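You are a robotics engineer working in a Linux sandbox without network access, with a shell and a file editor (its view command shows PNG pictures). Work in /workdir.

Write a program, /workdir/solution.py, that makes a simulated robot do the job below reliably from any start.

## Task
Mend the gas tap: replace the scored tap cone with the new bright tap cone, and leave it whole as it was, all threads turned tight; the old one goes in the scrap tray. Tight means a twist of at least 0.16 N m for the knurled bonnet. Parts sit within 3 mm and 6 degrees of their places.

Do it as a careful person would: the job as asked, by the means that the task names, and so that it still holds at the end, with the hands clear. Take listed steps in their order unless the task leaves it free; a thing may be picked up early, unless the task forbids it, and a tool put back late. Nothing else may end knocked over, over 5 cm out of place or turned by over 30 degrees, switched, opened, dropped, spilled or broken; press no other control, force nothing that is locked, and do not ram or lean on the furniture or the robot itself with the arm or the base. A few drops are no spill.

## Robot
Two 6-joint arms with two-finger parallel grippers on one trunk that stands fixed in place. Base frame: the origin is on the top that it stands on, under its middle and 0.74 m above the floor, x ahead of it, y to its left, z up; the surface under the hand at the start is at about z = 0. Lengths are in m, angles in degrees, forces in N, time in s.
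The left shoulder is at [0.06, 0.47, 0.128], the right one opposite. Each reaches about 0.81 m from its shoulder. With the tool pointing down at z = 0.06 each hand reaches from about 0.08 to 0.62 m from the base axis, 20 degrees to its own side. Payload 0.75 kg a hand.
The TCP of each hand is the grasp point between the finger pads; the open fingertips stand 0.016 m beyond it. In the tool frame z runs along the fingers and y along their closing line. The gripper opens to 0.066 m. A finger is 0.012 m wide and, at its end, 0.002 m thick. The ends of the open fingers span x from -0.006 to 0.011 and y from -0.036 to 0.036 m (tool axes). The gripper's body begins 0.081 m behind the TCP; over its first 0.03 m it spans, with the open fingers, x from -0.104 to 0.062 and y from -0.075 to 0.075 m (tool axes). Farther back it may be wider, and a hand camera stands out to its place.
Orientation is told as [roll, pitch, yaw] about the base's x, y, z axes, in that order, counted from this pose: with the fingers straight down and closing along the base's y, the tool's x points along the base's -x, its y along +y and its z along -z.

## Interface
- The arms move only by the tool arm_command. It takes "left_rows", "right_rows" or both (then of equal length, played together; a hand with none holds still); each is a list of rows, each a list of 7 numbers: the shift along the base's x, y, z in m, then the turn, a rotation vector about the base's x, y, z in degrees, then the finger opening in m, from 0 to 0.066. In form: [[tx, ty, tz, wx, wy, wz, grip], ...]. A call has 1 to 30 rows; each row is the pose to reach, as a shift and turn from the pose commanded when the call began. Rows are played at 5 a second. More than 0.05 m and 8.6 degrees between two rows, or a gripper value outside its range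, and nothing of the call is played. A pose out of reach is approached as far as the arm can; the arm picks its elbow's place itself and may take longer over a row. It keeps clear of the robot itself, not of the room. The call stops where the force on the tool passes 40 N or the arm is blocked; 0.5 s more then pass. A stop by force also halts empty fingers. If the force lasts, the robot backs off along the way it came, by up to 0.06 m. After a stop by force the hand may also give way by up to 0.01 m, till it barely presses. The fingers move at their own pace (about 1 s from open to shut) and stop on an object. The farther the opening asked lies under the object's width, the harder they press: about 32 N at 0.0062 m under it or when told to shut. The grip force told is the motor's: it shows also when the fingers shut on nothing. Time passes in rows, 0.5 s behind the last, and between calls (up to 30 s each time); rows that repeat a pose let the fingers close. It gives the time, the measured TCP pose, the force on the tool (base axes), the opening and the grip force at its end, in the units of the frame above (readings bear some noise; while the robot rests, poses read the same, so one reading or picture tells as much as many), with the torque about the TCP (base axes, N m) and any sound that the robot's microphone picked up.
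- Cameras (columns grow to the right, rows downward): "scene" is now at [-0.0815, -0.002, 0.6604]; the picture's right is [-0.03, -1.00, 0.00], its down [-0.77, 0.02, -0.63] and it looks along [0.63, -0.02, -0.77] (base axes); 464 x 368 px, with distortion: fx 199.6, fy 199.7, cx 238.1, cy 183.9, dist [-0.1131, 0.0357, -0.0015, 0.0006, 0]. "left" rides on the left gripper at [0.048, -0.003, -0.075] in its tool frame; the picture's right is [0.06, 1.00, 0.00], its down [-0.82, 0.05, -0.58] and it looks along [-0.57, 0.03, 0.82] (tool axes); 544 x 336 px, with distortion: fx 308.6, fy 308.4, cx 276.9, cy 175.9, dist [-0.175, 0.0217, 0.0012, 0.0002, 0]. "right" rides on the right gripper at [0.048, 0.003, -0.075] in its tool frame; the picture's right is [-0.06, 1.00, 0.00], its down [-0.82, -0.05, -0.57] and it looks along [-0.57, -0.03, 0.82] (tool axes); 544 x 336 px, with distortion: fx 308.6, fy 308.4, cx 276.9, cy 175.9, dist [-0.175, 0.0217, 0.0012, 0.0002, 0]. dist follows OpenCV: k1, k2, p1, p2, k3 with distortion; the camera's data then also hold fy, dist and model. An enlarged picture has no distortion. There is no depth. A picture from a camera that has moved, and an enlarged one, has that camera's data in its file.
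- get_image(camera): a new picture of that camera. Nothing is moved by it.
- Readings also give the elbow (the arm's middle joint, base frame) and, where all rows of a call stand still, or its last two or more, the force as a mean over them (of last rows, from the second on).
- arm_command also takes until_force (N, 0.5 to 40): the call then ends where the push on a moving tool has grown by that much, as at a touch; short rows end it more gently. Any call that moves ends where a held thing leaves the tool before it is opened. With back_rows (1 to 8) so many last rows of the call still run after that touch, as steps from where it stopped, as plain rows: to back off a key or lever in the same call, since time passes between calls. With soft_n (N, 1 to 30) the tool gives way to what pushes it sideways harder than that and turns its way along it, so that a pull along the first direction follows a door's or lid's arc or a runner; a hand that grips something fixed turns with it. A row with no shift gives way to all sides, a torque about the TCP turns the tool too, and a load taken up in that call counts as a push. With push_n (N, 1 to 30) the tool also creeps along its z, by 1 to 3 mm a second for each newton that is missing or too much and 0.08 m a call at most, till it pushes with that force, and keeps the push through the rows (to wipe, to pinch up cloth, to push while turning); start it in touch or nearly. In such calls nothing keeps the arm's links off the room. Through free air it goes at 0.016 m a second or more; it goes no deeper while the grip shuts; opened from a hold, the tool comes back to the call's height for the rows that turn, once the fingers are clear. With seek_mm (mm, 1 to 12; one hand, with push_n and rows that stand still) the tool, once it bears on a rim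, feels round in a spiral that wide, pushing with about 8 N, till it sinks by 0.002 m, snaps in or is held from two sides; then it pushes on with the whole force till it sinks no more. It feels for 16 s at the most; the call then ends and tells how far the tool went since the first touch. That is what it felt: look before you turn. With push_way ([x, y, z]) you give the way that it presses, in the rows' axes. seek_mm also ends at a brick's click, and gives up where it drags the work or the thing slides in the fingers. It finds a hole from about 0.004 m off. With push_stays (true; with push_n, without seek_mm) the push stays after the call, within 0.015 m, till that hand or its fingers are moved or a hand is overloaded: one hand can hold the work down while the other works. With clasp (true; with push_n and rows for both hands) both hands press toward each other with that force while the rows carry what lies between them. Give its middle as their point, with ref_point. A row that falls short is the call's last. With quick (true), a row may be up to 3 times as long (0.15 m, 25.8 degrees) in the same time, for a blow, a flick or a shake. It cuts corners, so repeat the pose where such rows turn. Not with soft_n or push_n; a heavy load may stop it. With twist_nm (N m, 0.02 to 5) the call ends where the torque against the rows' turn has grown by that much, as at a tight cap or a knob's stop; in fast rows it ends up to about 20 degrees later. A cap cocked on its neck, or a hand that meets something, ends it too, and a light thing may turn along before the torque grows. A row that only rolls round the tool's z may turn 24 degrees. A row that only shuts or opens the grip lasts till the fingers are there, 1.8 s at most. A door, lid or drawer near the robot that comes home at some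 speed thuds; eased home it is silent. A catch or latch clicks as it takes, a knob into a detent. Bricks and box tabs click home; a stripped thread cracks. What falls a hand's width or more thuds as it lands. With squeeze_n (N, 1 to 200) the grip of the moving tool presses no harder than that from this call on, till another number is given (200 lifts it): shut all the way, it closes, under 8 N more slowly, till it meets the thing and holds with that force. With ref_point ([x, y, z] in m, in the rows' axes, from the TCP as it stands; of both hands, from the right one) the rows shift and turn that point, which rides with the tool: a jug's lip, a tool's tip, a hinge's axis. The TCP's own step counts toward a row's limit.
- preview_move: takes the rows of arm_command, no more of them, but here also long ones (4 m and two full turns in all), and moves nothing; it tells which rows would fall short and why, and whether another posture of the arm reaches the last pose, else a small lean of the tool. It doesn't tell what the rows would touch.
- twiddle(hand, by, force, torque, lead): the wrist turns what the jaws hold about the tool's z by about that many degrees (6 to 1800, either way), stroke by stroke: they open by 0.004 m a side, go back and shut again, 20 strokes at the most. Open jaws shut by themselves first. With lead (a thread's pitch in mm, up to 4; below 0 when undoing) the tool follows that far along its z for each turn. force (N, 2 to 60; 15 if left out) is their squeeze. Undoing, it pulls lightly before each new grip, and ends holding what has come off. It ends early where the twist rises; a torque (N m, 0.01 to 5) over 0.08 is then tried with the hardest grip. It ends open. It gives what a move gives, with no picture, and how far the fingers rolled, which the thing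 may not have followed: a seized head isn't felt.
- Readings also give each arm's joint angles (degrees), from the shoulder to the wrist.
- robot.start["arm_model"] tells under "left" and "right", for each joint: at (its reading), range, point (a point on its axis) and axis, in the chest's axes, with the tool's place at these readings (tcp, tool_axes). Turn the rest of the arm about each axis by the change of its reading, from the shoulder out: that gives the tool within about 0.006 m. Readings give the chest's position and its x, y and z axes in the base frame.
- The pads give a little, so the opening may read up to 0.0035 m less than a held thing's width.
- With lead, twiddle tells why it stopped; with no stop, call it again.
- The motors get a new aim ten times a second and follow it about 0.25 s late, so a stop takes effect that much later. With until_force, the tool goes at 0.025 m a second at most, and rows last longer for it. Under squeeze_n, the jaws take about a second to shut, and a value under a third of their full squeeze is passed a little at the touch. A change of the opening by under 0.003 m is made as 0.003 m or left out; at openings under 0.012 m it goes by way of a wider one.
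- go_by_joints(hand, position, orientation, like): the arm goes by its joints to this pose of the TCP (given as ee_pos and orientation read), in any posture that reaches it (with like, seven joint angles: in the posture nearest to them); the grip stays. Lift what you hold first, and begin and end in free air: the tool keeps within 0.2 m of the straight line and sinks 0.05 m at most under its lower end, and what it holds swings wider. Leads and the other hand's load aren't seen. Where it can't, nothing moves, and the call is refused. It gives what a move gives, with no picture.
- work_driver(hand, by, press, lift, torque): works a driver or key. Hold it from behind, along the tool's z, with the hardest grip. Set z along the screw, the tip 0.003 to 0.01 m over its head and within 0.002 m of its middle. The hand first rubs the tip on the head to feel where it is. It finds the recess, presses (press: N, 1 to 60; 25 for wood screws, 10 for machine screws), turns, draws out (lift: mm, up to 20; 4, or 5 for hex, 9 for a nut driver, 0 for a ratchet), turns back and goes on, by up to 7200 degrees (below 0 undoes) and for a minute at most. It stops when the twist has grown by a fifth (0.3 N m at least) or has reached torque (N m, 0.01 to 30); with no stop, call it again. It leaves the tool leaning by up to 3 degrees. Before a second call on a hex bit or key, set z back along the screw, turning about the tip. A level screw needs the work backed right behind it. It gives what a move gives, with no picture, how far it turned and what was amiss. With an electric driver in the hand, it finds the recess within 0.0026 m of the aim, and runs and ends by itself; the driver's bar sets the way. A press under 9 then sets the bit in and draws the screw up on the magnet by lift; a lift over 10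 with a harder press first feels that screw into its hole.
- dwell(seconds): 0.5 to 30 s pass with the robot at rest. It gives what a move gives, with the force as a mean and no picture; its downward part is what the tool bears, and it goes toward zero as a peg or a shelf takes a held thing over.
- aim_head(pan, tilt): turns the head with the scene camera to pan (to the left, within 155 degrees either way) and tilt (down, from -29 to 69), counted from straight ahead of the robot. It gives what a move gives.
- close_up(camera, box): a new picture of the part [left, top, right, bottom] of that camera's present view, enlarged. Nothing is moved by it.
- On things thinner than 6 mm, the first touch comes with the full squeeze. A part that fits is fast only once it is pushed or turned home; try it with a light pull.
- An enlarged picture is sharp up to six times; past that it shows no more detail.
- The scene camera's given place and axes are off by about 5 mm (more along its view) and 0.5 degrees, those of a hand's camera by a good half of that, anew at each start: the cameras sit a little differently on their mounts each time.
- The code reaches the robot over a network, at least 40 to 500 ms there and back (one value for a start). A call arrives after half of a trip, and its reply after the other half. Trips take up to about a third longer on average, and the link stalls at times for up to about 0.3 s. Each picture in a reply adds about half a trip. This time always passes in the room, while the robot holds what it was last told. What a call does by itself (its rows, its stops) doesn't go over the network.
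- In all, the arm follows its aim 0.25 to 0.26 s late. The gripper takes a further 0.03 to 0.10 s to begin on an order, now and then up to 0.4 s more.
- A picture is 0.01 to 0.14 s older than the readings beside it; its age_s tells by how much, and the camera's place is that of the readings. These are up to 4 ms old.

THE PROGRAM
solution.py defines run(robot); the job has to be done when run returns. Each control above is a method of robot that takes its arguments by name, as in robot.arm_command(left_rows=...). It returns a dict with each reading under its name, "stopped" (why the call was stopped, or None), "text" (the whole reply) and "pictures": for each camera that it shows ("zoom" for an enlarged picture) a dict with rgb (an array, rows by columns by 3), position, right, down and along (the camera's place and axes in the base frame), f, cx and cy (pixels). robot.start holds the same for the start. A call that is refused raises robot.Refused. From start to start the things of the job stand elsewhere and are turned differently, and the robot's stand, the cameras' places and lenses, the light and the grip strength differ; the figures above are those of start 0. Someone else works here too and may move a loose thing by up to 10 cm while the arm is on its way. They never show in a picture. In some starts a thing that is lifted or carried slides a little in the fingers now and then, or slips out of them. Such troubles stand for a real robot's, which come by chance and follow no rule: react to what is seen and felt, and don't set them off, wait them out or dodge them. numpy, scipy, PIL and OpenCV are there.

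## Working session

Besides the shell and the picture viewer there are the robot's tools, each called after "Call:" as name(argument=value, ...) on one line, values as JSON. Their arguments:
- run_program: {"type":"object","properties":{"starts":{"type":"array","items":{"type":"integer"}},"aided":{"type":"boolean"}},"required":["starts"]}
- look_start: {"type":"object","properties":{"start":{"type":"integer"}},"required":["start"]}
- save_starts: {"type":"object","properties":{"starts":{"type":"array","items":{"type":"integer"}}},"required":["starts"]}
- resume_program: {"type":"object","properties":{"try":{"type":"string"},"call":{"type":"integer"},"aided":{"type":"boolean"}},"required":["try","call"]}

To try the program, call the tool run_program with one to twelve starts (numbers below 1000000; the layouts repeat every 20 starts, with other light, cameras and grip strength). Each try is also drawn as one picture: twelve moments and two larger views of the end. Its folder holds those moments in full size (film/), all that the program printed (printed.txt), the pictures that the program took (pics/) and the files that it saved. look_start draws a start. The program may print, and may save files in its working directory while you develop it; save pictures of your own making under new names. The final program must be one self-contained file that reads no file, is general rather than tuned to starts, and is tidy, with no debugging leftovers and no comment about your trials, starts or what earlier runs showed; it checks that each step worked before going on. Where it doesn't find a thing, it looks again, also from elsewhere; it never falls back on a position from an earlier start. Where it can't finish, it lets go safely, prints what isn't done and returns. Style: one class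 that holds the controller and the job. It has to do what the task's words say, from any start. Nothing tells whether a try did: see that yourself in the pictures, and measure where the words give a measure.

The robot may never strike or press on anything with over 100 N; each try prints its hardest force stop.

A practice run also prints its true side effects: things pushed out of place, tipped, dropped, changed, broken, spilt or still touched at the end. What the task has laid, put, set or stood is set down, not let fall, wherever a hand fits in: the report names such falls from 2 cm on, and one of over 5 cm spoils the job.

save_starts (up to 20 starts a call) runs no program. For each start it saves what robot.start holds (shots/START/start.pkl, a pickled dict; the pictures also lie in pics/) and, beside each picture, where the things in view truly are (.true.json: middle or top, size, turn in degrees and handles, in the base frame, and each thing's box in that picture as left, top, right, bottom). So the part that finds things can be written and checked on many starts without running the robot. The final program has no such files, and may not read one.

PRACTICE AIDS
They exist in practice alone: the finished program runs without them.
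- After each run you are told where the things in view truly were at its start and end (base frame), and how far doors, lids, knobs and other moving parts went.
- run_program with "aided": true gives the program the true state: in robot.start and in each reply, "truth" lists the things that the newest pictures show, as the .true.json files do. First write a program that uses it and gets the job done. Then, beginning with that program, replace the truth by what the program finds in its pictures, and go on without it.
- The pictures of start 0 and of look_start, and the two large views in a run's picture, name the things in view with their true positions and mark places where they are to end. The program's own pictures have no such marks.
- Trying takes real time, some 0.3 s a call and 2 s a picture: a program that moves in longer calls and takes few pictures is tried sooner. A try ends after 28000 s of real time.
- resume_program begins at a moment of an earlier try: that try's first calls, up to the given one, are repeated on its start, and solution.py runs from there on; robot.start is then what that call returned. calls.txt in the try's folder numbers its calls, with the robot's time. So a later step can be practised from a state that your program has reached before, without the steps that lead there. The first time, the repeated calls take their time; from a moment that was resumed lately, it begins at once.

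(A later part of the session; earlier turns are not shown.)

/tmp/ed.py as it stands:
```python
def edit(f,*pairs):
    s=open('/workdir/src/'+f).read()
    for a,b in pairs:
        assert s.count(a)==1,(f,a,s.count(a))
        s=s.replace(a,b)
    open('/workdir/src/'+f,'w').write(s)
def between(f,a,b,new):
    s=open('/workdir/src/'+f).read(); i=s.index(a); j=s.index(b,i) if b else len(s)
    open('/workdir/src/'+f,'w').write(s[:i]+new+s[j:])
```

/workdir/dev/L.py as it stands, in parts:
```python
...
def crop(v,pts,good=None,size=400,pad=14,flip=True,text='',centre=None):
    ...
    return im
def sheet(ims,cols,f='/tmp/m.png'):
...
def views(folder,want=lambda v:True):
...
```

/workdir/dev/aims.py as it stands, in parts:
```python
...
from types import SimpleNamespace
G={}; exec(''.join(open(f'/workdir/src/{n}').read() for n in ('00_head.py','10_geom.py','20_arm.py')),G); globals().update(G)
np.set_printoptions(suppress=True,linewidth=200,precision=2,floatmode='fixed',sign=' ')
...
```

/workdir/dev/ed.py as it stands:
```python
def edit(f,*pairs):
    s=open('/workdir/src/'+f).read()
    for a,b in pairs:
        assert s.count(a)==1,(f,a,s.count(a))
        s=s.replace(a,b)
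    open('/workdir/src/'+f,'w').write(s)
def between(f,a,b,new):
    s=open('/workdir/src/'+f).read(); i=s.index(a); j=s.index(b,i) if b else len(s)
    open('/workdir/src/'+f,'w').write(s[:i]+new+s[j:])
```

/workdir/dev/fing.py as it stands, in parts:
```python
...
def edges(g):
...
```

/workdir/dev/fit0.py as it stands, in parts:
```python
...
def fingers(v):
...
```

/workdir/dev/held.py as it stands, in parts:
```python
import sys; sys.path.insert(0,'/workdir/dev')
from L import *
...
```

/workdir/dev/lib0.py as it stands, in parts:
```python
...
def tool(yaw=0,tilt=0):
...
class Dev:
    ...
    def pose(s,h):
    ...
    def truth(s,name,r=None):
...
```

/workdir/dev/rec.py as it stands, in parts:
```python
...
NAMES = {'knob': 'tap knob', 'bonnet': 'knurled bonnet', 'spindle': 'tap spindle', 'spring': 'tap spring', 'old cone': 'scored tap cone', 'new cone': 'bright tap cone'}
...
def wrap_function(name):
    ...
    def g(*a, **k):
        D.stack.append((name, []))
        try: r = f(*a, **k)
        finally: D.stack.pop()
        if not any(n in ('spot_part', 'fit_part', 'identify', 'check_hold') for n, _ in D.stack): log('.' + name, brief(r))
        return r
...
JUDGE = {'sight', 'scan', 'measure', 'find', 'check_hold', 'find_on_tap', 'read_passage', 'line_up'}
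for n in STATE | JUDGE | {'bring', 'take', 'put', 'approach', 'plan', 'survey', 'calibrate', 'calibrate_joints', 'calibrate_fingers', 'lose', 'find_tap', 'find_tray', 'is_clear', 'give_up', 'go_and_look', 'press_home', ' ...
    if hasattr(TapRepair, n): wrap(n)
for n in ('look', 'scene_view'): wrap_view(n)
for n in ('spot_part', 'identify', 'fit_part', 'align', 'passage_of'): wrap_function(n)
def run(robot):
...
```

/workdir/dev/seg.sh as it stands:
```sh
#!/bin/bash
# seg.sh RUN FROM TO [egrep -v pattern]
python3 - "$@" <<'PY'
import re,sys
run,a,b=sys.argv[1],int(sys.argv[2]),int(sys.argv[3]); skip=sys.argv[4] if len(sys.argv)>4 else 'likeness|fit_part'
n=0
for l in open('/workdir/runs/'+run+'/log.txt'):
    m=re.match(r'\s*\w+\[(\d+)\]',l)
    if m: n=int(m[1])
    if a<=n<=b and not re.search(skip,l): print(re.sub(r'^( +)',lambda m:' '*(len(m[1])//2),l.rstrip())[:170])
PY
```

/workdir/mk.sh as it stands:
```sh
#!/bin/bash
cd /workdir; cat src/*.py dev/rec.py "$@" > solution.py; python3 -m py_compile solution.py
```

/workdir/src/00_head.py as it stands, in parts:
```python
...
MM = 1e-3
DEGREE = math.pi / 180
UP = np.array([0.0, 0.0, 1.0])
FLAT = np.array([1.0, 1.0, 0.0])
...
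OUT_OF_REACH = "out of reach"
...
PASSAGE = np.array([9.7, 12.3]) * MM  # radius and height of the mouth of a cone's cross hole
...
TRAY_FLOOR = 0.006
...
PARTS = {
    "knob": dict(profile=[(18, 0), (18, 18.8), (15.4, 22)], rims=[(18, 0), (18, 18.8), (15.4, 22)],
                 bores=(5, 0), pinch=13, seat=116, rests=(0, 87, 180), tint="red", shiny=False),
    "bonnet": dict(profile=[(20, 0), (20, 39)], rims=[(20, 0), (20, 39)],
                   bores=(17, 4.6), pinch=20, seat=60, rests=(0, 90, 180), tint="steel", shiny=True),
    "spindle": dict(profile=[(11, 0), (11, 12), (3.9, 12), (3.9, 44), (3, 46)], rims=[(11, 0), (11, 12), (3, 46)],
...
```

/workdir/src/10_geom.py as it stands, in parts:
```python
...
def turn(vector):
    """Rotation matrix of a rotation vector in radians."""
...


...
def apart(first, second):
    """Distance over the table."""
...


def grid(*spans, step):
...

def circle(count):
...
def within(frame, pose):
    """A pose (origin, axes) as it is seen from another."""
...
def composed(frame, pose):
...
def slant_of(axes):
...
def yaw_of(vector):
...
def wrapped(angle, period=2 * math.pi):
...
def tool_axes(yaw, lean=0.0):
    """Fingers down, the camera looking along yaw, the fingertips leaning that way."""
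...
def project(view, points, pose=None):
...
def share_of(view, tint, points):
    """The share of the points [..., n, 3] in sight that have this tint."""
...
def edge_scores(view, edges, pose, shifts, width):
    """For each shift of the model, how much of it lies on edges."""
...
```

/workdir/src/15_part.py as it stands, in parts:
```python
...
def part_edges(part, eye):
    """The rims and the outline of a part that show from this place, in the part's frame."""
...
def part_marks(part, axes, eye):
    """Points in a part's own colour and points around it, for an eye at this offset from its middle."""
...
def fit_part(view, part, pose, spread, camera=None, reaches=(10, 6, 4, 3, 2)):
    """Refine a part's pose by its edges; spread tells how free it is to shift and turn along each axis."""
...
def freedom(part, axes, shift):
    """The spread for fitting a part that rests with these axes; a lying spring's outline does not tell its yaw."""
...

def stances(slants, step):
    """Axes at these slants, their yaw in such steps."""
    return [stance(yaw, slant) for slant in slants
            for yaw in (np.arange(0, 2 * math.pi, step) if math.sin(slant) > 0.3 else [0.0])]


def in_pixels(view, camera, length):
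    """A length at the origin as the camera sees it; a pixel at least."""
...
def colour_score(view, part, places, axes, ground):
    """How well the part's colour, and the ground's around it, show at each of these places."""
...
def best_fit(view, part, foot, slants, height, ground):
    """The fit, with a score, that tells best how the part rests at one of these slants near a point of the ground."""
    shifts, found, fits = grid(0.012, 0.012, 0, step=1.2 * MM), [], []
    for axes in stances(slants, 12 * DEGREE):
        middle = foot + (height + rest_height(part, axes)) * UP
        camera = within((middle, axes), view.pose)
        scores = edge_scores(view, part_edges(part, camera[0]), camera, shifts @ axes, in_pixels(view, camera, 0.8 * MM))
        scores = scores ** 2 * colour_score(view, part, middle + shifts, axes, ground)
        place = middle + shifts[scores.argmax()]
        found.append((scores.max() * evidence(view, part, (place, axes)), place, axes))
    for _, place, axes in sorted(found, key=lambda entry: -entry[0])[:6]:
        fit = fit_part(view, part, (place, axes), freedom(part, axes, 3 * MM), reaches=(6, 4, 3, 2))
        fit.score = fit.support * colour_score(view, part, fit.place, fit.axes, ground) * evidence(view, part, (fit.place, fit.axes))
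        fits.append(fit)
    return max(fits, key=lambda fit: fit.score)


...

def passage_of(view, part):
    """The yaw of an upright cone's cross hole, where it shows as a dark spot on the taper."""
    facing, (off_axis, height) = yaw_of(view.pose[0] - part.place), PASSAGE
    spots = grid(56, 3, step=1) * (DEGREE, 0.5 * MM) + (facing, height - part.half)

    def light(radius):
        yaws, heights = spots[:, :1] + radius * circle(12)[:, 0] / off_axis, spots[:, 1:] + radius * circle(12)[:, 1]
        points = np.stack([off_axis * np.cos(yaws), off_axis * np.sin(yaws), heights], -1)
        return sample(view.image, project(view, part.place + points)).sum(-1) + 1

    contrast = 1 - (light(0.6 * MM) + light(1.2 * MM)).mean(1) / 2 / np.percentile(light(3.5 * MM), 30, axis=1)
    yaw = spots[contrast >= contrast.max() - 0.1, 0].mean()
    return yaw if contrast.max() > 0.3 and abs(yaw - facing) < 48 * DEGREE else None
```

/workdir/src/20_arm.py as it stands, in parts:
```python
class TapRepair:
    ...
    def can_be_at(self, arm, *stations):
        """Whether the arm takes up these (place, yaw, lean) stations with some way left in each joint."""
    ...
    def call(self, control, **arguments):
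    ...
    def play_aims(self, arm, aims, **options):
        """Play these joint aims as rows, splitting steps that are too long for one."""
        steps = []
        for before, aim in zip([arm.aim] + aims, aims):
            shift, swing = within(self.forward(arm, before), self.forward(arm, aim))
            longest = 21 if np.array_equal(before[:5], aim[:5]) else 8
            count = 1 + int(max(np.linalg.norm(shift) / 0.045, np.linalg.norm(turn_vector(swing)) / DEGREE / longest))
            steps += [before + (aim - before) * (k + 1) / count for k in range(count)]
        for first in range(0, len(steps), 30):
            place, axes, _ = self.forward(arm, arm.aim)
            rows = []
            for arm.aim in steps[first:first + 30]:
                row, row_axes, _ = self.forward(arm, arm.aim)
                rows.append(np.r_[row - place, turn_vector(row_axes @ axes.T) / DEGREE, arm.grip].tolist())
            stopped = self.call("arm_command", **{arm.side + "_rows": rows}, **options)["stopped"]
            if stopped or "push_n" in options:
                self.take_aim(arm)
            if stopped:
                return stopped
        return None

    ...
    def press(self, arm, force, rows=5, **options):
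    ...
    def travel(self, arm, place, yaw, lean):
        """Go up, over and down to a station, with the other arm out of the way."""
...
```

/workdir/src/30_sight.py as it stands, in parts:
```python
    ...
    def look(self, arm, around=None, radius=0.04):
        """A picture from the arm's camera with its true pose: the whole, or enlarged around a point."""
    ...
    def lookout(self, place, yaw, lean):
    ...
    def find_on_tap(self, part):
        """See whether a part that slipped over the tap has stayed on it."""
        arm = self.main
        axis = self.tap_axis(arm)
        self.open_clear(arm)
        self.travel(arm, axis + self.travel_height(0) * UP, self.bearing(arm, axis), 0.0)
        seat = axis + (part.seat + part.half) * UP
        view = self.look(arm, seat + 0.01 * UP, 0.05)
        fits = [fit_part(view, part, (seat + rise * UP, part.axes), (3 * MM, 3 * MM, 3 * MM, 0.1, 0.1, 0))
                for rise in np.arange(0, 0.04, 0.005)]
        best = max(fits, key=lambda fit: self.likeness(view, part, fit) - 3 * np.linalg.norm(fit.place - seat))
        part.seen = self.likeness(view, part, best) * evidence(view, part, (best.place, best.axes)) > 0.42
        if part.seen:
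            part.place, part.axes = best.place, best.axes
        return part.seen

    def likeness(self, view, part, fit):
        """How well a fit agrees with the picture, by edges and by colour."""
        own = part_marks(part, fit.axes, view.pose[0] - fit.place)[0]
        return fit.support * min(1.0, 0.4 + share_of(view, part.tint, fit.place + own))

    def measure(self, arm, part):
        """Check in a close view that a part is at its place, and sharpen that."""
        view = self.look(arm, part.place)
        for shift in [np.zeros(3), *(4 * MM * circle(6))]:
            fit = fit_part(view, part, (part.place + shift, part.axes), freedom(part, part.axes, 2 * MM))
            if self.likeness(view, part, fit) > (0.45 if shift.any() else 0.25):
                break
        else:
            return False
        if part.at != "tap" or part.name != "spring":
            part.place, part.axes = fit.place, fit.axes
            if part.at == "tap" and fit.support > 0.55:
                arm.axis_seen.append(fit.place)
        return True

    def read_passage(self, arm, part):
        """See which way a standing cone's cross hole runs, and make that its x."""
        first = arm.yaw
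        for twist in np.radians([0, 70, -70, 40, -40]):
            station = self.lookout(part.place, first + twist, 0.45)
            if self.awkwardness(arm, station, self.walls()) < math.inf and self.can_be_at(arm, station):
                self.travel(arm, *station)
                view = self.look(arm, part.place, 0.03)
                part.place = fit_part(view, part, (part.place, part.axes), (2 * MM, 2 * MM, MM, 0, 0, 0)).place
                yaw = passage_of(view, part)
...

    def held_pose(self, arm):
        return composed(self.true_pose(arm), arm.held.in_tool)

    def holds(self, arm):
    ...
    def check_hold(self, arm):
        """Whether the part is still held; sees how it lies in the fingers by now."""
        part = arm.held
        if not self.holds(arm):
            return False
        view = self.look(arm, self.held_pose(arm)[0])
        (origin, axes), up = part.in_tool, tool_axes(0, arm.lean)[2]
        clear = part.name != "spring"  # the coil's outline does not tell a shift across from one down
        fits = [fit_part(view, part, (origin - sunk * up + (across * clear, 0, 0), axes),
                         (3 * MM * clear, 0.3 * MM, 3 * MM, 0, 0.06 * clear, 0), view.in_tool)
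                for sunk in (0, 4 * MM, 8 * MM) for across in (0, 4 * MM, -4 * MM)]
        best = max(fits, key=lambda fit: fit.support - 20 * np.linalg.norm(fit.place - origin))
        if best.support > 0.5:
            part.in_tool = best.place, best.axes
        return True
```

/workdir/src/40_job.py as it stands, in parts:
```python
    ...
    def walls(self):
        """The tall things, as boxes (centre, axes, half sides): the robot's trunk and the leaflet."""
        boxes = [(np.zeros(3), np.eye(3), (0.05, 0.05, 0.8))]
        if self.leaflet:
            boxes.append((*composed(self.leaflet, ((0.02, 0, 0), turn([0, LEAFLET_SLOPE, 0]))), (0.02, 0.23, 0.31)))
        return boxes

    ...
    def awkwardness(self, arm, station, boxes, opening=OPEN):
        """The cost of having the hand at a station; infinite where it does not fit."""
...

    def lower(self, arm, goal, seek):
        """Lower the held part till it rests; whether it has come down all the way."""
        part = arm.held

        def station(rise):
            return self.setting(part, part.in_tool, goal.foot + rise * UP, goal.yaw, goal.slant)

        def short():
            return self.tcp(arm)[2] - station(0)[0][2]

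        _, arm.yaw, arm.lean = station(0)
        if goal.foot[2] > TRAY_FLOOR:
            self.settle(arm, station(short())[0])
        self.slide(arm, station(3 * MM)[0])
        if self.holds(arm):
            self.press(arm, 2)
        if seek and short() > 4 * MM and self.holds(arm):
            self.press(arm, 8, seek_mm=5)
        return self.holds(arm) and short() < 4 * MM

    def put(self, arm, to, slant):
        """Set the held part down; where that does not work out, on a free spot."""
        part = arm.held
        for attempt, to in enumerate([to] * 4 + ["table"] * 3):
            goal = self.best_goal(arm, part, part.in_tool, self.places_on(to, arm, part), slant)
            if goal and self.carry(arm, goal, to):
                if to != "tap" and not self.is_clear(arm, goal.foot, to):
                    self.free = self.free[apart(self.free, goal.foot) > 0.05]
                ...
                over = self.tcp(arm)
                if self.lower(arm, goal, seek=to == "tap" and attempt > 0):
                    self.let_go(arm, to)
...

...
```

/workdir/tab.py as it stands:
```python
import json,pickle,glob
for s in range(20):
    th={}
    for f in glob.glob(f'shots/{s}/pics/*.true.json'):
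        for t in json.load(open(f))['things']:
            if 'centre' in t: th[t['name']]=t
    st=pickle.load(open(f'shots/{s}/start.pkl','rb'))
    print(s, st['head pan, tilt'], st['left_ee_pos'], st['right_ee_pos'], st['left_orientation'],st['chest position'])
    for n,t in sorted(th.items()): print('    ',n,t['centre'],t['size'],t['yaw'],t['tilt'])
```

View /tmp/m.png

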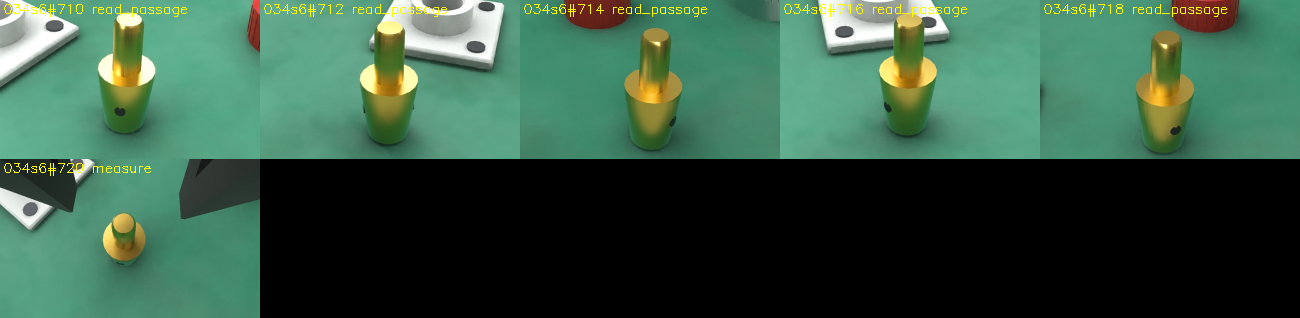

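```bash
cd /workdir && cat > /tmp/e2.py <<'E'
import sys; sys.path.insert(0,'/workdir/dev')
from ed import edit, between
between('30_sight.py','    def likeness(self','    def held_pose(','''    def measure(self, arm, part):
        """Check in a close view that a part is at its place, and sharpen that."""
        fit = locate(self.look(arm, part.place), part)
        if fit and (part.at != "tap" or part.name != "spring"):
            part.place, part.axes = fit.place, fit.axes
            if part.at == "tap" and fit.support > 0.55:
                arm.axis_seen.append(fit.place)
        return fit is not None

    def read_passage(self, arm, part):
        """See which way a standing cone's cross hole runs, and make that its x."""
        first = arm.yaw
        for twist in np.radians([0, 70, -70, 40, -40]):
            station = self.lookout(part.place, first + twist, 0.45)
            if self.awkwardness(arm, station, self.walls()) < math.inf and self.can_be_at(arm, station):
                self.travel(arm, *station)
                view = self.look(arm, part.place, 0.03)
                fit = locate(view, part)
                yaw = fit and passage_of(view, part, fit.place)
                if yaw is not None:
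                    part.axes = turn(UP * yaw)
                    return

''')
edit('30_sight.py',('self.likeness(view, part, fit) - 3','likeness(view, part, fit) - 3'),('self.likeness(view, part, best)','likeness(view, part, best)'))
between('30_sight.py','        view = self.look(arm, self.held_pose(arm)[0])',None,'''        fit = fit_held(self.look(arm, self.held_pose(arm)[0]), part, tool_axes(0, arm.lean)[2])
        if fit.support > 0.4:
            part.in_tool = fit.place, fit.axes
        return True
''')
edit('15_part.py',('''def stances(slants''','''def likeness(view, part, fit):
    """How well a fit agrees with the picture, by edges and by colour."""
    own = part_marks(part, fit.axes, view.pose[0] - fit.place)[0]
    return fit.support * min(1.0, 0.4 + share_of(view, part.tint, fit.place + own))


def locate(view, part):
    """The fit of a resting part at its place or close by, or None."""
    best, most = None, 0.25
    for shift in [np.zeros(3), *(4 * MM * circle(6))]:
        fit = fit_part(view, part, (part.place + shift, part.axes), freedom(part, part.axes, 2 * MM))
        score = likeness(view, part, fit) - 0.2 * shift.any()
        if score > most:
            best, most = fit, score
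        if most > 0.7:
            break
    return best


def fit_held(view, part, up):
    """The fit, in the tool frame, of a held part that may have slid down between the pads."""
    (origin, axes), fits = part.in_tool, []
    clear = part.name != "spring"  # the coil's outline does not tell a shift across from one down
    for sunk in np.arange(0, min(2 * part.half, 0.03), 4 * MM):
        spread = np.array([3 * MM * clear, 0.3 * MM + 0.1 * sunk, 3 * MM, 3 * sunk * clear, 0.06 * clear, 0])
        fits += [fit_part(view, part, (origin - sunk * up + (across * clear, 0, 0), axes), spread, view.in_tool)
                 for across in (0, 4 * MM, -4 * MM)]
    return max(fits, key=lambda fit: fit.support - min(0.2, 20 * np.linalg.norm(fit.place - origin)))


def stances(slants'''),
('def passage_of(view, part):','def passage_of(view, part, place):'),
('yaw_of(view.pose[0] - part.place), PASSAGE','yaw_of(view.pose[0] - place), PASSAGE'),
('project(view, part.place + points)','project(view, place + points)'))
edit('20_arm.py',('''            stopped = self.call("arm_command", **{arm.side + "_rows": rows}, **options)["stopped"]
''','''            reply = self.call("arm_command", **{arm.side + "_rows": rows}, **options)
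            stopped = reply["stopped"] or next((remark for remark in reply if OUT_OF_REACH in remark), None)
'''))
edit('40_job.py',('''the robot's trunk and the leaflet."""
        boxes = [(np.zeros(3), np.eye(3), (0.05, 0.05, 0.8))]
''','''the robot's trunk, its arms' feet and the leaflet."""
        boxes = [(np.zeros(3), np.eye(3), (0.055, 0.055, 0.8))]
        boxes += [(arm.shoulder * FLAT, np.eye(3), (0.08, 0.08, 0.2)) for arm in self.arms]
'''),
('''    def lower(self, arm, goal, seek):
        """Lower the held part till it rests; whether it has come down all the way."""
        part = arm.held
''','''    def lower(self, arm, goal, again):
        """Lower the held part till it rests; whether it has come down all the way."""
        part, on_tap = arm.held, goal.foot[2] > TRAY_FLOOR
'''),
('        if goal.foot[2] > TRAY_FLOOR:\n','        if on_tap:\n'),
('''        if seek and short() > 4 * MM and self.holds(arm):
            self.press(arm, 8, seek_mm=5)
        return self.holds(arm) and short() < 4 * MM
''','''        if again and on_tap and short() > 4 * MM and self.holds(arm):
            self.press(arm, 8, seek_mm=5)
        # What meets clear ground early a second time has slid down in the fingers.
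        return self.holds(arm) and short() < (2 * part.half if again and not on_tap else 4 * MM)
'''),
('self.lower(arm, goal, seek=to == "tap" and attempt > 0)','self.lower(arm, goal, again=attempt > 0)'),
('[to] * 4 + ["table"] * 3','[to] * 3 + ["table"] * 4'))
E
python3 /tmp/e2.py; sed -i "s/'press_home', 'likeness', 'move_over'/'press_home', 'take_stock', 'move_over'/; s/for n in ('spot_part', 'identify', 'fit_part', 'align', 'passage_of')/for n in ('spot_part', 'identify', 'fit_part', 'align', 'passage_of', 'locate', 'fit_held')/; s/if not any(n in ('spot_part', 'fit_part', 'identify', 'check_hold')/if not any(n in ('spot_part', 'fit_part', 'identify', 'locate', 'fit_held')/" dev/rec.py
cat > dev/meas.py <<'E'
import sys; sys.path.insert(0,'/workdir/dev')
from L import *
from multiprocessing import Pool
cv2.setNumThreads(1)
def one(folder):
    out=[]
    for v in views(folder,lambda v:hasattr(v,'gap') and hasattr(v,'part') and v.stack[-1] in('measure','read_passage','check_hold')):
        part=v.part; t=v.truth.get(NAMES[part.name])
        if t is None: continue
        true=np.array(t['centre'])-v.true_tap+v.tap[0]; kind=v.stack[-1]
        if kind=='check_hold':
            f=fit_held(v,part,v.tool[1][2]); p=f.place if f.support>.4 else part.in_tool[0]
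            out.append((kind,part.name,v.tag,0,np.linalg.norm(composed(v.tool,(p,f.axes))[0]-true)*1e3,f.support,None)); continue
        old=fit_part(v,part,(part.place,part.axes),freedom(part,part.axes,2*MM)); new=locate(v,part)
        e=lambda f: apart(f.place,true)*1e3 if f else -1
        y=None
        if kind=='read_passage':
            y=new and passage_of(v,part,new.place); facing=yaw_of(v.pose[0]-true)
            y=(None if y is None else round(wrapped(y-t['yaw']*DEGREE,math.pi)/DEGREE,1),round(wrapped(t['yaw']*DEGREE-facing,math.pi)/DEGREE))
        out.append((kind,part.name,v.tag,e(old) if likeness(v,part,old)>.25 else -1,e(new),new.support if new else 0,y))
    return out
if __name__=='__main__':
    R=sum(Pool(2).map(one,[f for p in sys.argv[1:] for f in sorted(glob.glob('/workdir/runs/'+p))],1),[])
    M=[r for r in R if r[0]=='measure']; print(len(M),'failed old/new',sum(r[3]<0 for r in M),sum(r[4]<0 for r in M))
    for r in M:
        if abs(r[3]-r[4])>1 or r[4]<0: print('  %s %s old %.1f new %.1f s%.2f'%r[1:6])
    print('passage',[r[6] for r in R if r[0]=='read_passage'])
    for n in PARTS: print('held',n,*['%.0f(%s s%.2f)'%(r[4],r[2],r[5]) for r in sorted((r for r in R if r[0]=='check_hold' and r[1]==n),key=lambda r:-r[4])[:4]])
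E
export OMP_NUM_THREADS=1 OPENBLAS_NUM_THREADS=1; time python3 dev/meas.py '034*' '033*' '032*' | cut -c1-1500 | head -70
```

```text
1047 failed old/new 23 21
  spring 034s0#465 old -1.0 new -1.0 s0.00
  knob 034s3#685 old -1.0 new -1.0 s0.00
  bonnet 034s5#249 old 5.4 new 2.6 s0.81
  bonnet 034s5#662 old 5.4 new 7.9 s0.60
  bonnet 034s5#717 old 2.1 new 4.3 s0.83
  knob 034s6#79 old -1.0 new 1.9 s0.72
  bonnet 034s9#170 old 5.5 new 0.9 s0.84
  bonnet 034s9#217 old -1.0 new -1.0 s0.00
  spindle 033s18#611 old -1.0 new -1.0 s0.00
  spindle 033s18#621 old -1.0 new -1.0 s0.00
  spindle 033s18#643 old -1.0 new -1.0 s0.00
  spindle 033s18#665 old -1.0 new -1.0 s0.00
  spindle 033s18#675 old -1.0 new -1.0 s0.00
  spindle 033s18#696 old -1.0 new -1.0 s0.00
  spindle 033s18#716 old -1.0 new -1.0 s0.00
  spindle 033s18#726 old -1.0 new -1.0 s0.00
  spindle 033s18#737 old -1.0 new -1.0 s0.00
  spindle 033s18#770 old -1.0 new -1.0 s0.00
  spindle 033s18#780 old -1.0 new -1.0 s0.00
  spindle 033s18#793 old -1.0 new -1.0 s0.00
  old cone 033s19#451 old 3.9 new 2.3 s0.87
  spring 033s19#574 old -1.0 new -1.0 s0.00
  spring 033s19#585 old -1.0 new -1.0 s0.00
  spindle 033s5#496 old -1.0 new -1.0 s0.00
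  knob 033s7#82 old -1.0 new 0.6 s0.78
  spindle 032s14#229 old 6.5 new 2.8 s0.86
  spring 032s15#289 old 0.5 new 2.2 s0.73
  spring 032s15#420 old 0.5 new 2.6 s0.72
  knob 032s3#587 old -1.0 new -1.0 s0.00
  spring 032s5#411 old -1.0 new -1.0 s0.00
  spring 032s6#267 old 0.7 new 2.2 s0.63
  knob 032s6#619 old -1.0 new -1.0 s0.00
passage [(None, -81), (np.float64(-0.9), -12), (np.float64(0.0), 13), (np.float64(1.9), 44), (np.float64(2.4), -45), (None, -48), (None, 62), (np.float64(-1.2), 21), (None, -89), (np.float64(-1.7), -9), (None, -11), (None, -81), (None, 59), (None, -52), (None, 28), (np.float64(1.5), 30), (None, -55), (None, 56), (np.float64(-0.7), 15), (None, -58), (None, 52), (np.float64(-1.0), 12), (None, 61), (np.float64(0.7), -10), (None, 74), (np.float64(1.9), 5), (np.float64(-2.4), -24), (np.float64(1.2), 30), (None, -70), (np.float64(1.7), 40), (np.float64(-0.4), -22), (np.float64(-1.8), 42), (np.float64(2.8), 37), (np.float64(0.2), -44), (np.float64(1.0), 29), (np.float64(0.5), 14), (np.float64(1.1), 29), (np.float64(-0.5), 25), (None, -49), (np.float64(1.5), 30), (None, -54)]
held knob 5(033s18#78 s0.94) 4(034s13#54 s0.84) 4(034s4#818 s0.94) 4(032s7#55 s0.54)
held bonnet 10(034s9#284 s0.59) 6(034s13#218 s0.81) 6(034s13#285 s0.91) 6(034s13#197 s0.94)
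held spindle 4(034s3#521 s0.85) 4(032s6#479 s0.86) 4(032s6#193 s0.92) 4(034s6#202 s0.93)
held spring 10(034s6#298 s1.00) 9(034s6#295 s1.00) 9(034s3#409 s0.71) 7(032s6#242 s0.70)
held old cone 4(034s0#310 s0.90) 3(034s9#485 s0.76) 3(032s14#304 s0.72) 3(032s4#305 s0.69)
held new cone 9(033s5#722 s0.47) 7(033s5#720 s0.42) 6(034s3#333 s0.80) 6(034s6#629 s1.00)
real	1m29.512s
user	2m26.329s
sys	0m2.719s
```

```bash
cd /workdir && cat > /tmp/q.py <<'E'
import sys; sys.path.insert(0,'/workdir/dev')
from L import *
ims=[]
for v in views('/workdir/runs/034_start6',lambda v:v.stack[-1]=='read_passage' and v.call>700):
    part=v.part; t=v.truth[NAMES[part.name]]; true=np.array(t['centre'])-v.true_tap+v.tap[0]
    f=locate(v,part)
    g=max((fit_part(v,part,(true+s,part.axes),(3*MM,3*MM,3*MM,.03,.03,0)) for s in grid(.004,.004,.004,step=.004)),key=lambda f:f.support)
    print(v.tag,part.place*1e3,true*1e3,f and (f.place*1e3,f.support),g.place*1e3,g.support,slant_of(g.axes)/DEGREE,passage_of(v,part,g.place))
    f=f or g
    ims.append(crop(v,project(v,f.edges[:,0],f.pose),f.good,size=260))
sheet(ims,5)
E
python3 /tmp/q.py
```

```text
034s6#710 [203.39 257.11  23.85] [204.52 257.3   24.  ] (array([204.33, 256.7 ,  23.45]), np.float64(0.5137614678899083)) [203.9  257.32  27.01] 0.7614678899082569 0.8826883689774214 1.973474243505122
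034s6#712 [204.33 256.7   23.45] [204.52 257.3   24.  ] (array([201.58, 255.85,  23.77]), np.float64(0.7798165137614679)) [201.4  255.73  23.89] 0.8073394495412844 0.3655213858894547 None
034s6#714 [201.58 255.85  23.77] [204.52 257.3   24.  ] (array([201.59, 260.01,  22.54]), np.float64(0.8240740740740741)) [201.51 259.65  22.27] 0.8888888888888888 0.44688957330590645 None
034s6#716 [200.13 254.86  23.93] [204.52 257.3   24.  ] (array([201.46, 254.86,  25.05]), np.float64(0.8073394495412844)) [200.94 254.8   25.46] 0.8165137614678899 0.9502022094843894 None
034s6#718 [201.46 254.86  25.05] [204.52 257.3   24.  ] None [202.2  259.64  23.15] 0.7909090909090909 0.5231930915255135 2.0043437521665077
```

View /tmp/m.png

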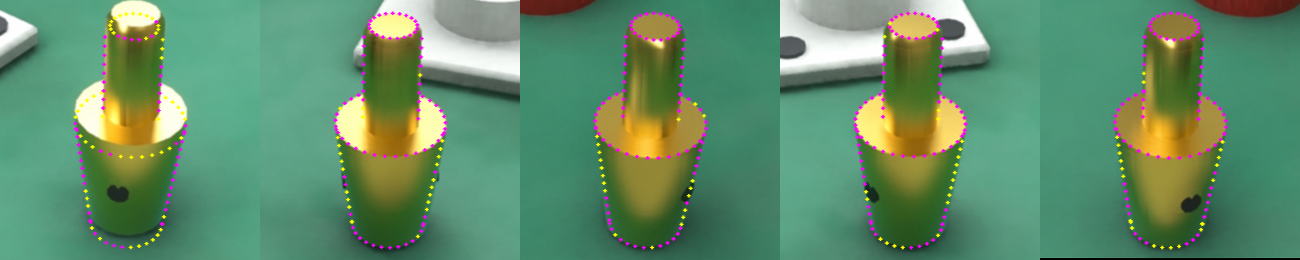

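```bash
cd /workdir && cat > /tmp/e3.py <<'E'
import sys; sys.path.insert(0,'/workdir/dev')
from ed import edit, between
between('15_part.py','def locate(','def fit_held(','''def outline_scores(view, part, pose, shifts):
    """For each shift of a part, how much of its outline lies on edges."""
    camera = within(pose, view.pose)
    return edge_scores(view, part_edges(part, camera[0]), camera, shifts @ pose[1], in_pixels(view, camera, 0.8 * MM))


def locate(view, part):
    """The fit of a resting part at its place, or else close by, or None."""
    shifts = grid(7 * MM, 7 * MM, 0, step=0.7 * MM)
    shift = shifts[outline_scores(view, part, (part.place, part.axes), shifts).argmax()]
    here, near = (fit_part(view, part, (place, part.axes), freedom(part, part.axes, 2 * MM)) for place in (part.place, part.place + shift))
    if likeness(view, part, near) > max(0.45, likeness(view, part, here) + (0.35 if part.name == "spring" else 0.15)):
        return near
    return here if likeness(view, part, here) > 0.25 else None


''')
edit('15_part.py',('''        camera = within((middle, axes), view.pose)
        scores = edge_scores(view, part_edges(part, camera[0]), camera, shifts @ axes, in_pixels(view, camera, 0.8 * MM))
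        scores = scores ** 2 * colour_score(view, part, middle + shifts, axes, ground)
''','''        scores = outline_scores(view, part, (middle, axes), shifts) ** 2 * colour_score(view, part, middle + shifts, axes, ground)
'''))
E
python3 /tmp/e3.py; sed -i 's/round(wrapped(y-t\[.yaw.\]\*DEGREE,math.pi)\/DEGREE,1)/float(round(wrapped(y-t["yaw"]*DEGREE,math.pi)\/DEGREE,1))/; s/in(.measure.,.read_passage.,.check_hold.)/in("measure","read_passage")/; /^    for n in PARTS/d; s/if abs(r\[3\]-r\[4\])>1 or r\[4\]<0/if abs(r[3]-r[4])>1/' dev/meas.py
export OMP_NUM_THREADS=1 OPENBLAS_NUM_THREADS=1; time python3 dev/meas.py '034*' '033*' '032*' | cut -c1-1500 | head -70
```

```text
1047 failed old/new 23 19
  bonnet 034s5#249 old 5.4 new 4.0 s0.93
  bonnet 034s5#610 old 5.4 new 4.2 s0.84
  bonnet 034s5#662 old 5.4 new 3.9 s0.77
  bonnet 034s5#717 old 2.1 new 3.7 s0.79
  knob 034s6#79 old -1.0 new 1.9 s0.74
  bonnet 034s9#217 old -1.0 new 0.5 s0.58
  bonnet 034s9#311 old 5.7 new 1.9 s0.82
  spindle 033s18#567 old 131.7 new 127.3 s0.49
  spindle 033s18#653 old 130.7 new 126.8 s0.51
  spindle 033s18#665 old -1.0 new 126.0 s0.54
  old cone 033s19#451 old 3.9 new 2.3 s0.82
  bonnet 033s5#452 old 4.0 new 3.0 s0.65
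  knob 033s7#82 old -1.0 new 0.6 s0.78
  spindle 032s14#229 old 6.5 new 2.8 s0.87
passage [(None, -81), (-0.9, -12), (0.0, 13), (1.9, 44), (2.4, -45), (None, -48), (None, 62), (-0.5, 21), (None, -89), (-1.7, -9), (None, -11), (None, -81), (None, 59), (None, -52), (0.2, 28), (1.5, 30), (None, -55), (None, 56), (-0.7, 15), (None, -58), (None, 52), (-1.0, 12), (None, 61), (0.7, -10), (None, 74), (1.9, 5), (-2.4, -24), (1.2, 30), (None, -70), (1.7, 40), (-0.4, -22), (-1.8, 42), (2.8, 37), (0.2, -44), (1.0, 29), (0.5, 14), (1.1, 29), (-0.5, 25), (None, -49), (1.5, 30), (None, -54)]
real	0m32.313s
user	0m56.199s
sys	0m2.162s
```

```bash
cd /workdir && sed -i 's/spots = grid(56, 3, step=1)/spots = grid(56, 7, step=1)/' src/15_part.py && export OMP_NUM_THREADS=1 OPENBLAS_NUM_THREADS=1; sed 's/in("measure","read_passage")/in("read_passage",)/' dev/meas.py > dev/pas.py; python3 dev/pas.py '034*' '033*' '032*' '031*' | cut -c1-1500; dev/seg.sh 034_start9 158 330 'likeness|\.align|fit_part|spot_part|identify|settle|roll|press\[|is_clear|let_go|go_and' | cut -c1-165 | head -60
```

```text
0 failed old/new 0 0
passage [(None, -81), (-0.9, -12), (0.0, 13), (1.9, 44), (2.4, -45), (None, -48), (None, 62), (-0.7, 21), (None, -89), (-1.7, -9), (-0.5, -11), (None, -81), (None, 59), (None, -52), (0.2, 28), (1.5, 30), (None, -55), (None, 56), (-0.7, 15), (None, -58), (None, 52), (-1.0, 12), (None, 61), (0.7, -10), (None, 74), (1.9, 5), (-2.4, -24), (1.2, 30), (None, -70), (1.7, 40), (-0.4, -22), (-1.8, 42), (2.8, 37), (0.2, -44), (1.0, 29), (0.5, 14), (1.1, 29), (-0.5, 25), (None, -49), (1.5, 30), (None, -54), (None, -82), (-0.8, -11), (1.2, -48), (1.4, 43), (None, -58), (None, 52)]
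 find[158] bonnet -> None | truth-est (-1.6,0.4,1.6) tilt 90/90 yaw -120.0/147
  sight[166] l bonnet (322.8,123.0,19.7) 0.3 -> True | truth-est (-1.6,0.4,1.6) tilt 90/90 yaw -120.0/147
 plan[167] bonnet table -> hold left c1.8 yaw-33 lean24>24 open66 table s90
 take[167] bonnet hold left c1.8 yaw-33 lean24>24 open66 table s90 -> True
  approach[167] bonnet hold left c1.8 yaw-33 lean24>24 open66 table s90 -> True
   sight[168] l bonnet (323.1,122.5,18.4) 0.3 -> True | truth-est (-4.6,1.4,1.7) tilt 90/90 yaw -120.0/-36
   measure[170] l bonnet -> True | truth-est (-5.0,2.4,3.3) tilt 90/90 yaw -120.0/-34
   slide[171] l (323.8,122.3,24.0) -> None | tcp (324.0,123.5,25.1) tilt 0.3 F [-1, 1, 3] Mz 0.03 gap 66.0
   measure[181] l bonnet -> True | truth-est (-3.5,2.1,2.6) tilt 90/90 yaw -120.0/-32
  shut_on[186] l bonnet -> True | tcp (322.0,122.5,24.3) tilt 0.0 F [0, 2, 0] Mz -0.04 gap 38.2
  slide[187] l (322.0,122.5,36.3) -> None | tcp (322.3,121.6,35.2) tilt 0.2 F [2, -4, -3] Mz 0.05 gap 38.2
  check_hold[190] l -> True | truth-est (-2.2,0.9,2.7) tilt 89/88 yaw -121.0/-41
 put[191] l table 1.57 -> None
  carry[191] l goal c1.9 (260.0,250.0,0.0) yaw-138 lean22 table -> True | tcp (263.2,253.9,87.5) tilt 0.6 F [2, 0, 3] Mz -0.13 gap 37.9
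   check_hold[193] l -> True | truth-est (2.4,-0.3,2.5) tilt 91/91 yaw 137.0/59
  lower[195] l goal c1.9 (260.0,250.0,0.0) yaw-138 lean22 -> True | tcp (261.5,252.2,22.2) tilt 0.4 F [0, 0, 0] Mz 0.05 gap 37.9
   slide[195] l (262.2,251.7,28.0) -> None | tcp (262.3,251.4,27.7) tilt 0.2 F [0, 0, 2] Mz -0.03 gap 37.9
  slide[212] l (261.4,251.7,57.3) -> None | tcp (262.4,252.2,57.2) tilt 0.3 F [0, -1, -5] Mz 0.09 gap 59.8
  measure[217] l bonnet -> False | truth-est (8.2,-5.6,2.8) tilt 90/90 yaw 134.0/119
 find[218] bonnet -> None | truth-est (-2.4,-1.0,-0.1) tilt 90/90 yaw 134.0/44
  sight[226] l bonnet (269.6,246.3,19.9) 0.3 -> True | truth-est (-2.4,-1.0,-0.1) tilt 90/90 yaw 134.0/44
 plan[227] bonnet table -> hold left c2.7 yaw44 lean-40>50 open66 table s0
 take[227] bonnet hold left c2.7 yaw44 lean-40>50 open66 table s0 -> False
  approach[227] bonnet hold left c2.7 yaw44 lean-40>50 open66 table s0 -> False
   sight[228] l bonnet (269.9,245.9,20.1) 0.3 -> True | truth-est (-1.5,-1.3,0.3) tilt 90/90 yaw 134.0/44
 plan[229] bonnet table -> hold left c6.3 yaw-136 lean-44>46 open66 table s0
 take[229] bonnet hold left c6.3 yaw-136 lean-44>46 open66 table s0 -> True
  approach[229] bonnet hold left c6.3 yaw-136 lean-44>46 open66 table s0 -> True
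   sight[231] l bonnet (269.0,246.3,19.7) 0.3 -> True | truth-est (-1.7,-0.2,0.6) tilt 90/90 yaw 134.0/-135
   measure[233] l bonnet -> True | truth-est (-0.8,0.4,1.3) tilt 90/90 yaw 134.0/-137
   slide[234] l (264.3,240.7,24.5) -> None | tcp (264.8,241.2,24.0) tilt 0.2 F [0, 0, 3] Mz 0.10 gap 65.8
   measure[243] l bonnet -> True | truth-est (-0.5,0.1,1.5) tilt 90/90 yaw 134.0/-137
  shut_on[244] l bonnet -> True | tcp (265.3,241.0,24.3) tilt 0.3 F [1, 0, 0] Mz -0.01 gap 39.4
  slide[245] l (265.3,241.0,36.3) -> None | tcp (266.1,240.3,35.2) tilt 0.1 F [0, 1, -6] Mz -0.13 gap 39.4
  check_hold[248] l -> True | truth-est (-1.1,-1.3,2.7) tilt 90/93 yaw -45.0/50
 put[249] l table 0 -> None
  carry[249] l goal c2.4 (260.0,250.0,0.0) yaw-63 lean49 table -> False | tcp (265.7,240.1,137.5) tilt 0.0 F [0, 0, 2] Mz 0.02 gap 0.0
   move_over[249] l (256.5,256.3,85.0) -1.1 0.859 -> stopped in row 6 (left hand): the held thing left the tool; the commanded pose is now the measured one
    !! call 249 t 367.7 stopped in row 6 (left hand): the held thing left the tool; the commanded pose is now the measured one
   check_hold[251] l -> False | truth-est (-0.6,-1.1,-99.6) tilt 90/93 yaw -45.0/50
  lose[251] l -> False
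   sight[254] l knob (191.2,49.5,11.1) 0.4 -> True | truth-est (0.5,0.5,-0.3) tilt 0/0 yaw -88.0/-0
   sight[256] l new cone (215.3,156.6,24.0) 0.4 -> True | truth-est (-0.8,-0.6,0.0) tilt 0/0 yaw 60.0/-0
 find[257] bonnet -> None | truth-est (-4.4,-3.4,-0.9) tilt 90/90 yaw 34.0/-59
  sight[265] l bonnet (69.8,15.6,20.1) 0.307 -> True | truth-est (-4.4,-3.4,-0.9) tilt 90/90 yaw 34.0/-59
 plan[266] bonnet table -> hold left c11.2 yaw-149 lean48>0 open49 table s90
 take[266] bonnet hold left c11.2 yaw-149 lean48>0 open49 table s90 -> True
  approach[266] bonnet hold left c11.2 yaw-149 lean48>0 open49 table s90 -> True
   sight[267] l bonnet (74.9,16.4,19.9) 0.3 -> True | truth-est (0.4,-0.6,-0.4) tilt 90/90 yaw 34.0/-56
   measure[269] l bonnet -> True | truth-est (2.7,-1.0,0.1) tilt 90/90 yaw 34.0/-58
   slide[270] l (73.8,17.1,24.3) -> None | tcp (73.2,17.9,24.9) tilt 0.2 F [-1, 1, 2] Mz -0.09 gap 48.7
   measure[276] l bonnet -> True | truth-est (2.9,-1.1,-0.2) tilt 90/90 yaw 34.0/-58
  shut_on[277] l bonnet -> True | tcp (73.8,17.3,24.8) tilt 0.2 F [0, 3, 0] Mz -0.04 gap 33.6
  slide[278] l (73.8,17.3,36.8) -> None | tcp (74.6,18.4,37.4) tilt 0.3 F [3, -6, -5] Mz 0.18 gap 33.6
  check_hold[284] l -> True | truth-est (6.1,-3.1,2.2) tilt 96/90 yaw 19.0/-39
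 put[285] l table 1.57 -> None
  carry[285] l goal c0.0 (260.0,250.0,0.0) yaw-48 lean0 table -> True | tcp (258.1,248.3,92.4) tilt 0.5 F [0, 0, 1] Mz -0.02 gap 33.6
   check_hold[287] l -> True | truth-est (-1.0,2.1,4.9) tilt 98/90 yaw 129.0/132
  lower[289] l goal c0.0 (260.0,250.0,0.0) yaw-48 lean0 -> True | tcp (259.5,251.3,28.1) tilt 0.5 F [-1, 0, 1] Mz 0.02 gap 33.4
   slide[289] l (259.5,250.5,32.2) -> None | tcp (259.9,250.9,33.2) tilt 0.3 F [0, 0, 1] Mz -0.04 gap 33.4
```

```bash
cd /workdir && cat > /tmp/e4.py <<'E'
import sys; sys.path.insert(0,'/workdir/dev')
from ed import edit, between
edit('30_sight.py',('''                    part.axes = turn(UP * yaw)
                    return
''','''                    part.axes = turn(UP * yaw)
                    return
        print("The new cone's cross hole was not seen; it may not run along the pipes.")
'''))
E
python3 /tmp/e4.py; ./mk.sh; cat dev/tab.py | head -40
```

```text
import re,sys,glob
for f in sys.argv[1:]:
    print('==',f)
    row=''
    for l in open(f+'/log.txt'):
        s=l.strip()
        m=re.match(r'(bring|screw_on|press_home|line_up)\[(\d+)\] (.*?) (->|\.\.\.) ?(\w*)',s)
        if m:
            if row: print(row)
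            row=('%s %s %s'%(m[2],m[3] if m[1]=='bring' else m[1],m[5] if m[1]!='bring' else '')).ljust(20)
            if m[1]=='line_up': row+=s.split('yaw')[-1]
        m=re.match(r'plan\[.*-> hold (\w)\w+ c\S+ yaw(\S+) lean(\S+) \S+ (\w+)',s)
        if m: row+=' |%s%s%s'%(m[1],m[2],'' if m[3]=='0>0' else ' L'+m[3])
        m=re.match(r'(check_hold|measure|sight|find_on_tap)\[\d+\].*-> (\w+)( \| truth-est \((.*?)\) tilt (\d+)/(\d+))?',s)
        if m:
            e=[float(x) for x in m[4].split(',')] if m[4] else [0,0,0]
            big=max(map(abs,e))>3.5 or (m[4] and abs(int(m[5])-int(m[6]))>3)
            row+=' %s%s'%(m[1][0],'' if m[2]=='True' else '!')+('(%.0f,%.0f,%.0f t%s/%s)'%(*e,m[5],m[6]) if big else '')
        m=re.match(r'(lower|is_clear|shut_on|tighten|approach|carry)\[(\d+)\].*-> False',s)
        if m: row+=' %s%s!'%(m[1].upper(),m[2])
        if s.startswith('DROP'): row+=' DROP'
        m=re.match(r'(lose|give_up|find|calibrate|scan)\[(\d+)\]',s)
        if m: row+=' %s%s'%(m[1].upper(),m[2])
        m=re.match(r'(slide|move_over)\[(\d+)\].*-> (?!None)(\w+)',s)
        if m: row+=' %s%s:%s'%(m[1],m[2],m[3])
        if s.startswith('!!') and 'torque grew' not in s: row+=' <%s>'%re.sub(r'stopped in row \d+ \(\w+ hand\): |; the commanded.*|call | t [\d.]+','',s[3:])
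        if 'Error' in s: row+=' '+s
    print(row); print('  ',open(f+'/printed.txt').read().strip().replace('\n',' '))
```

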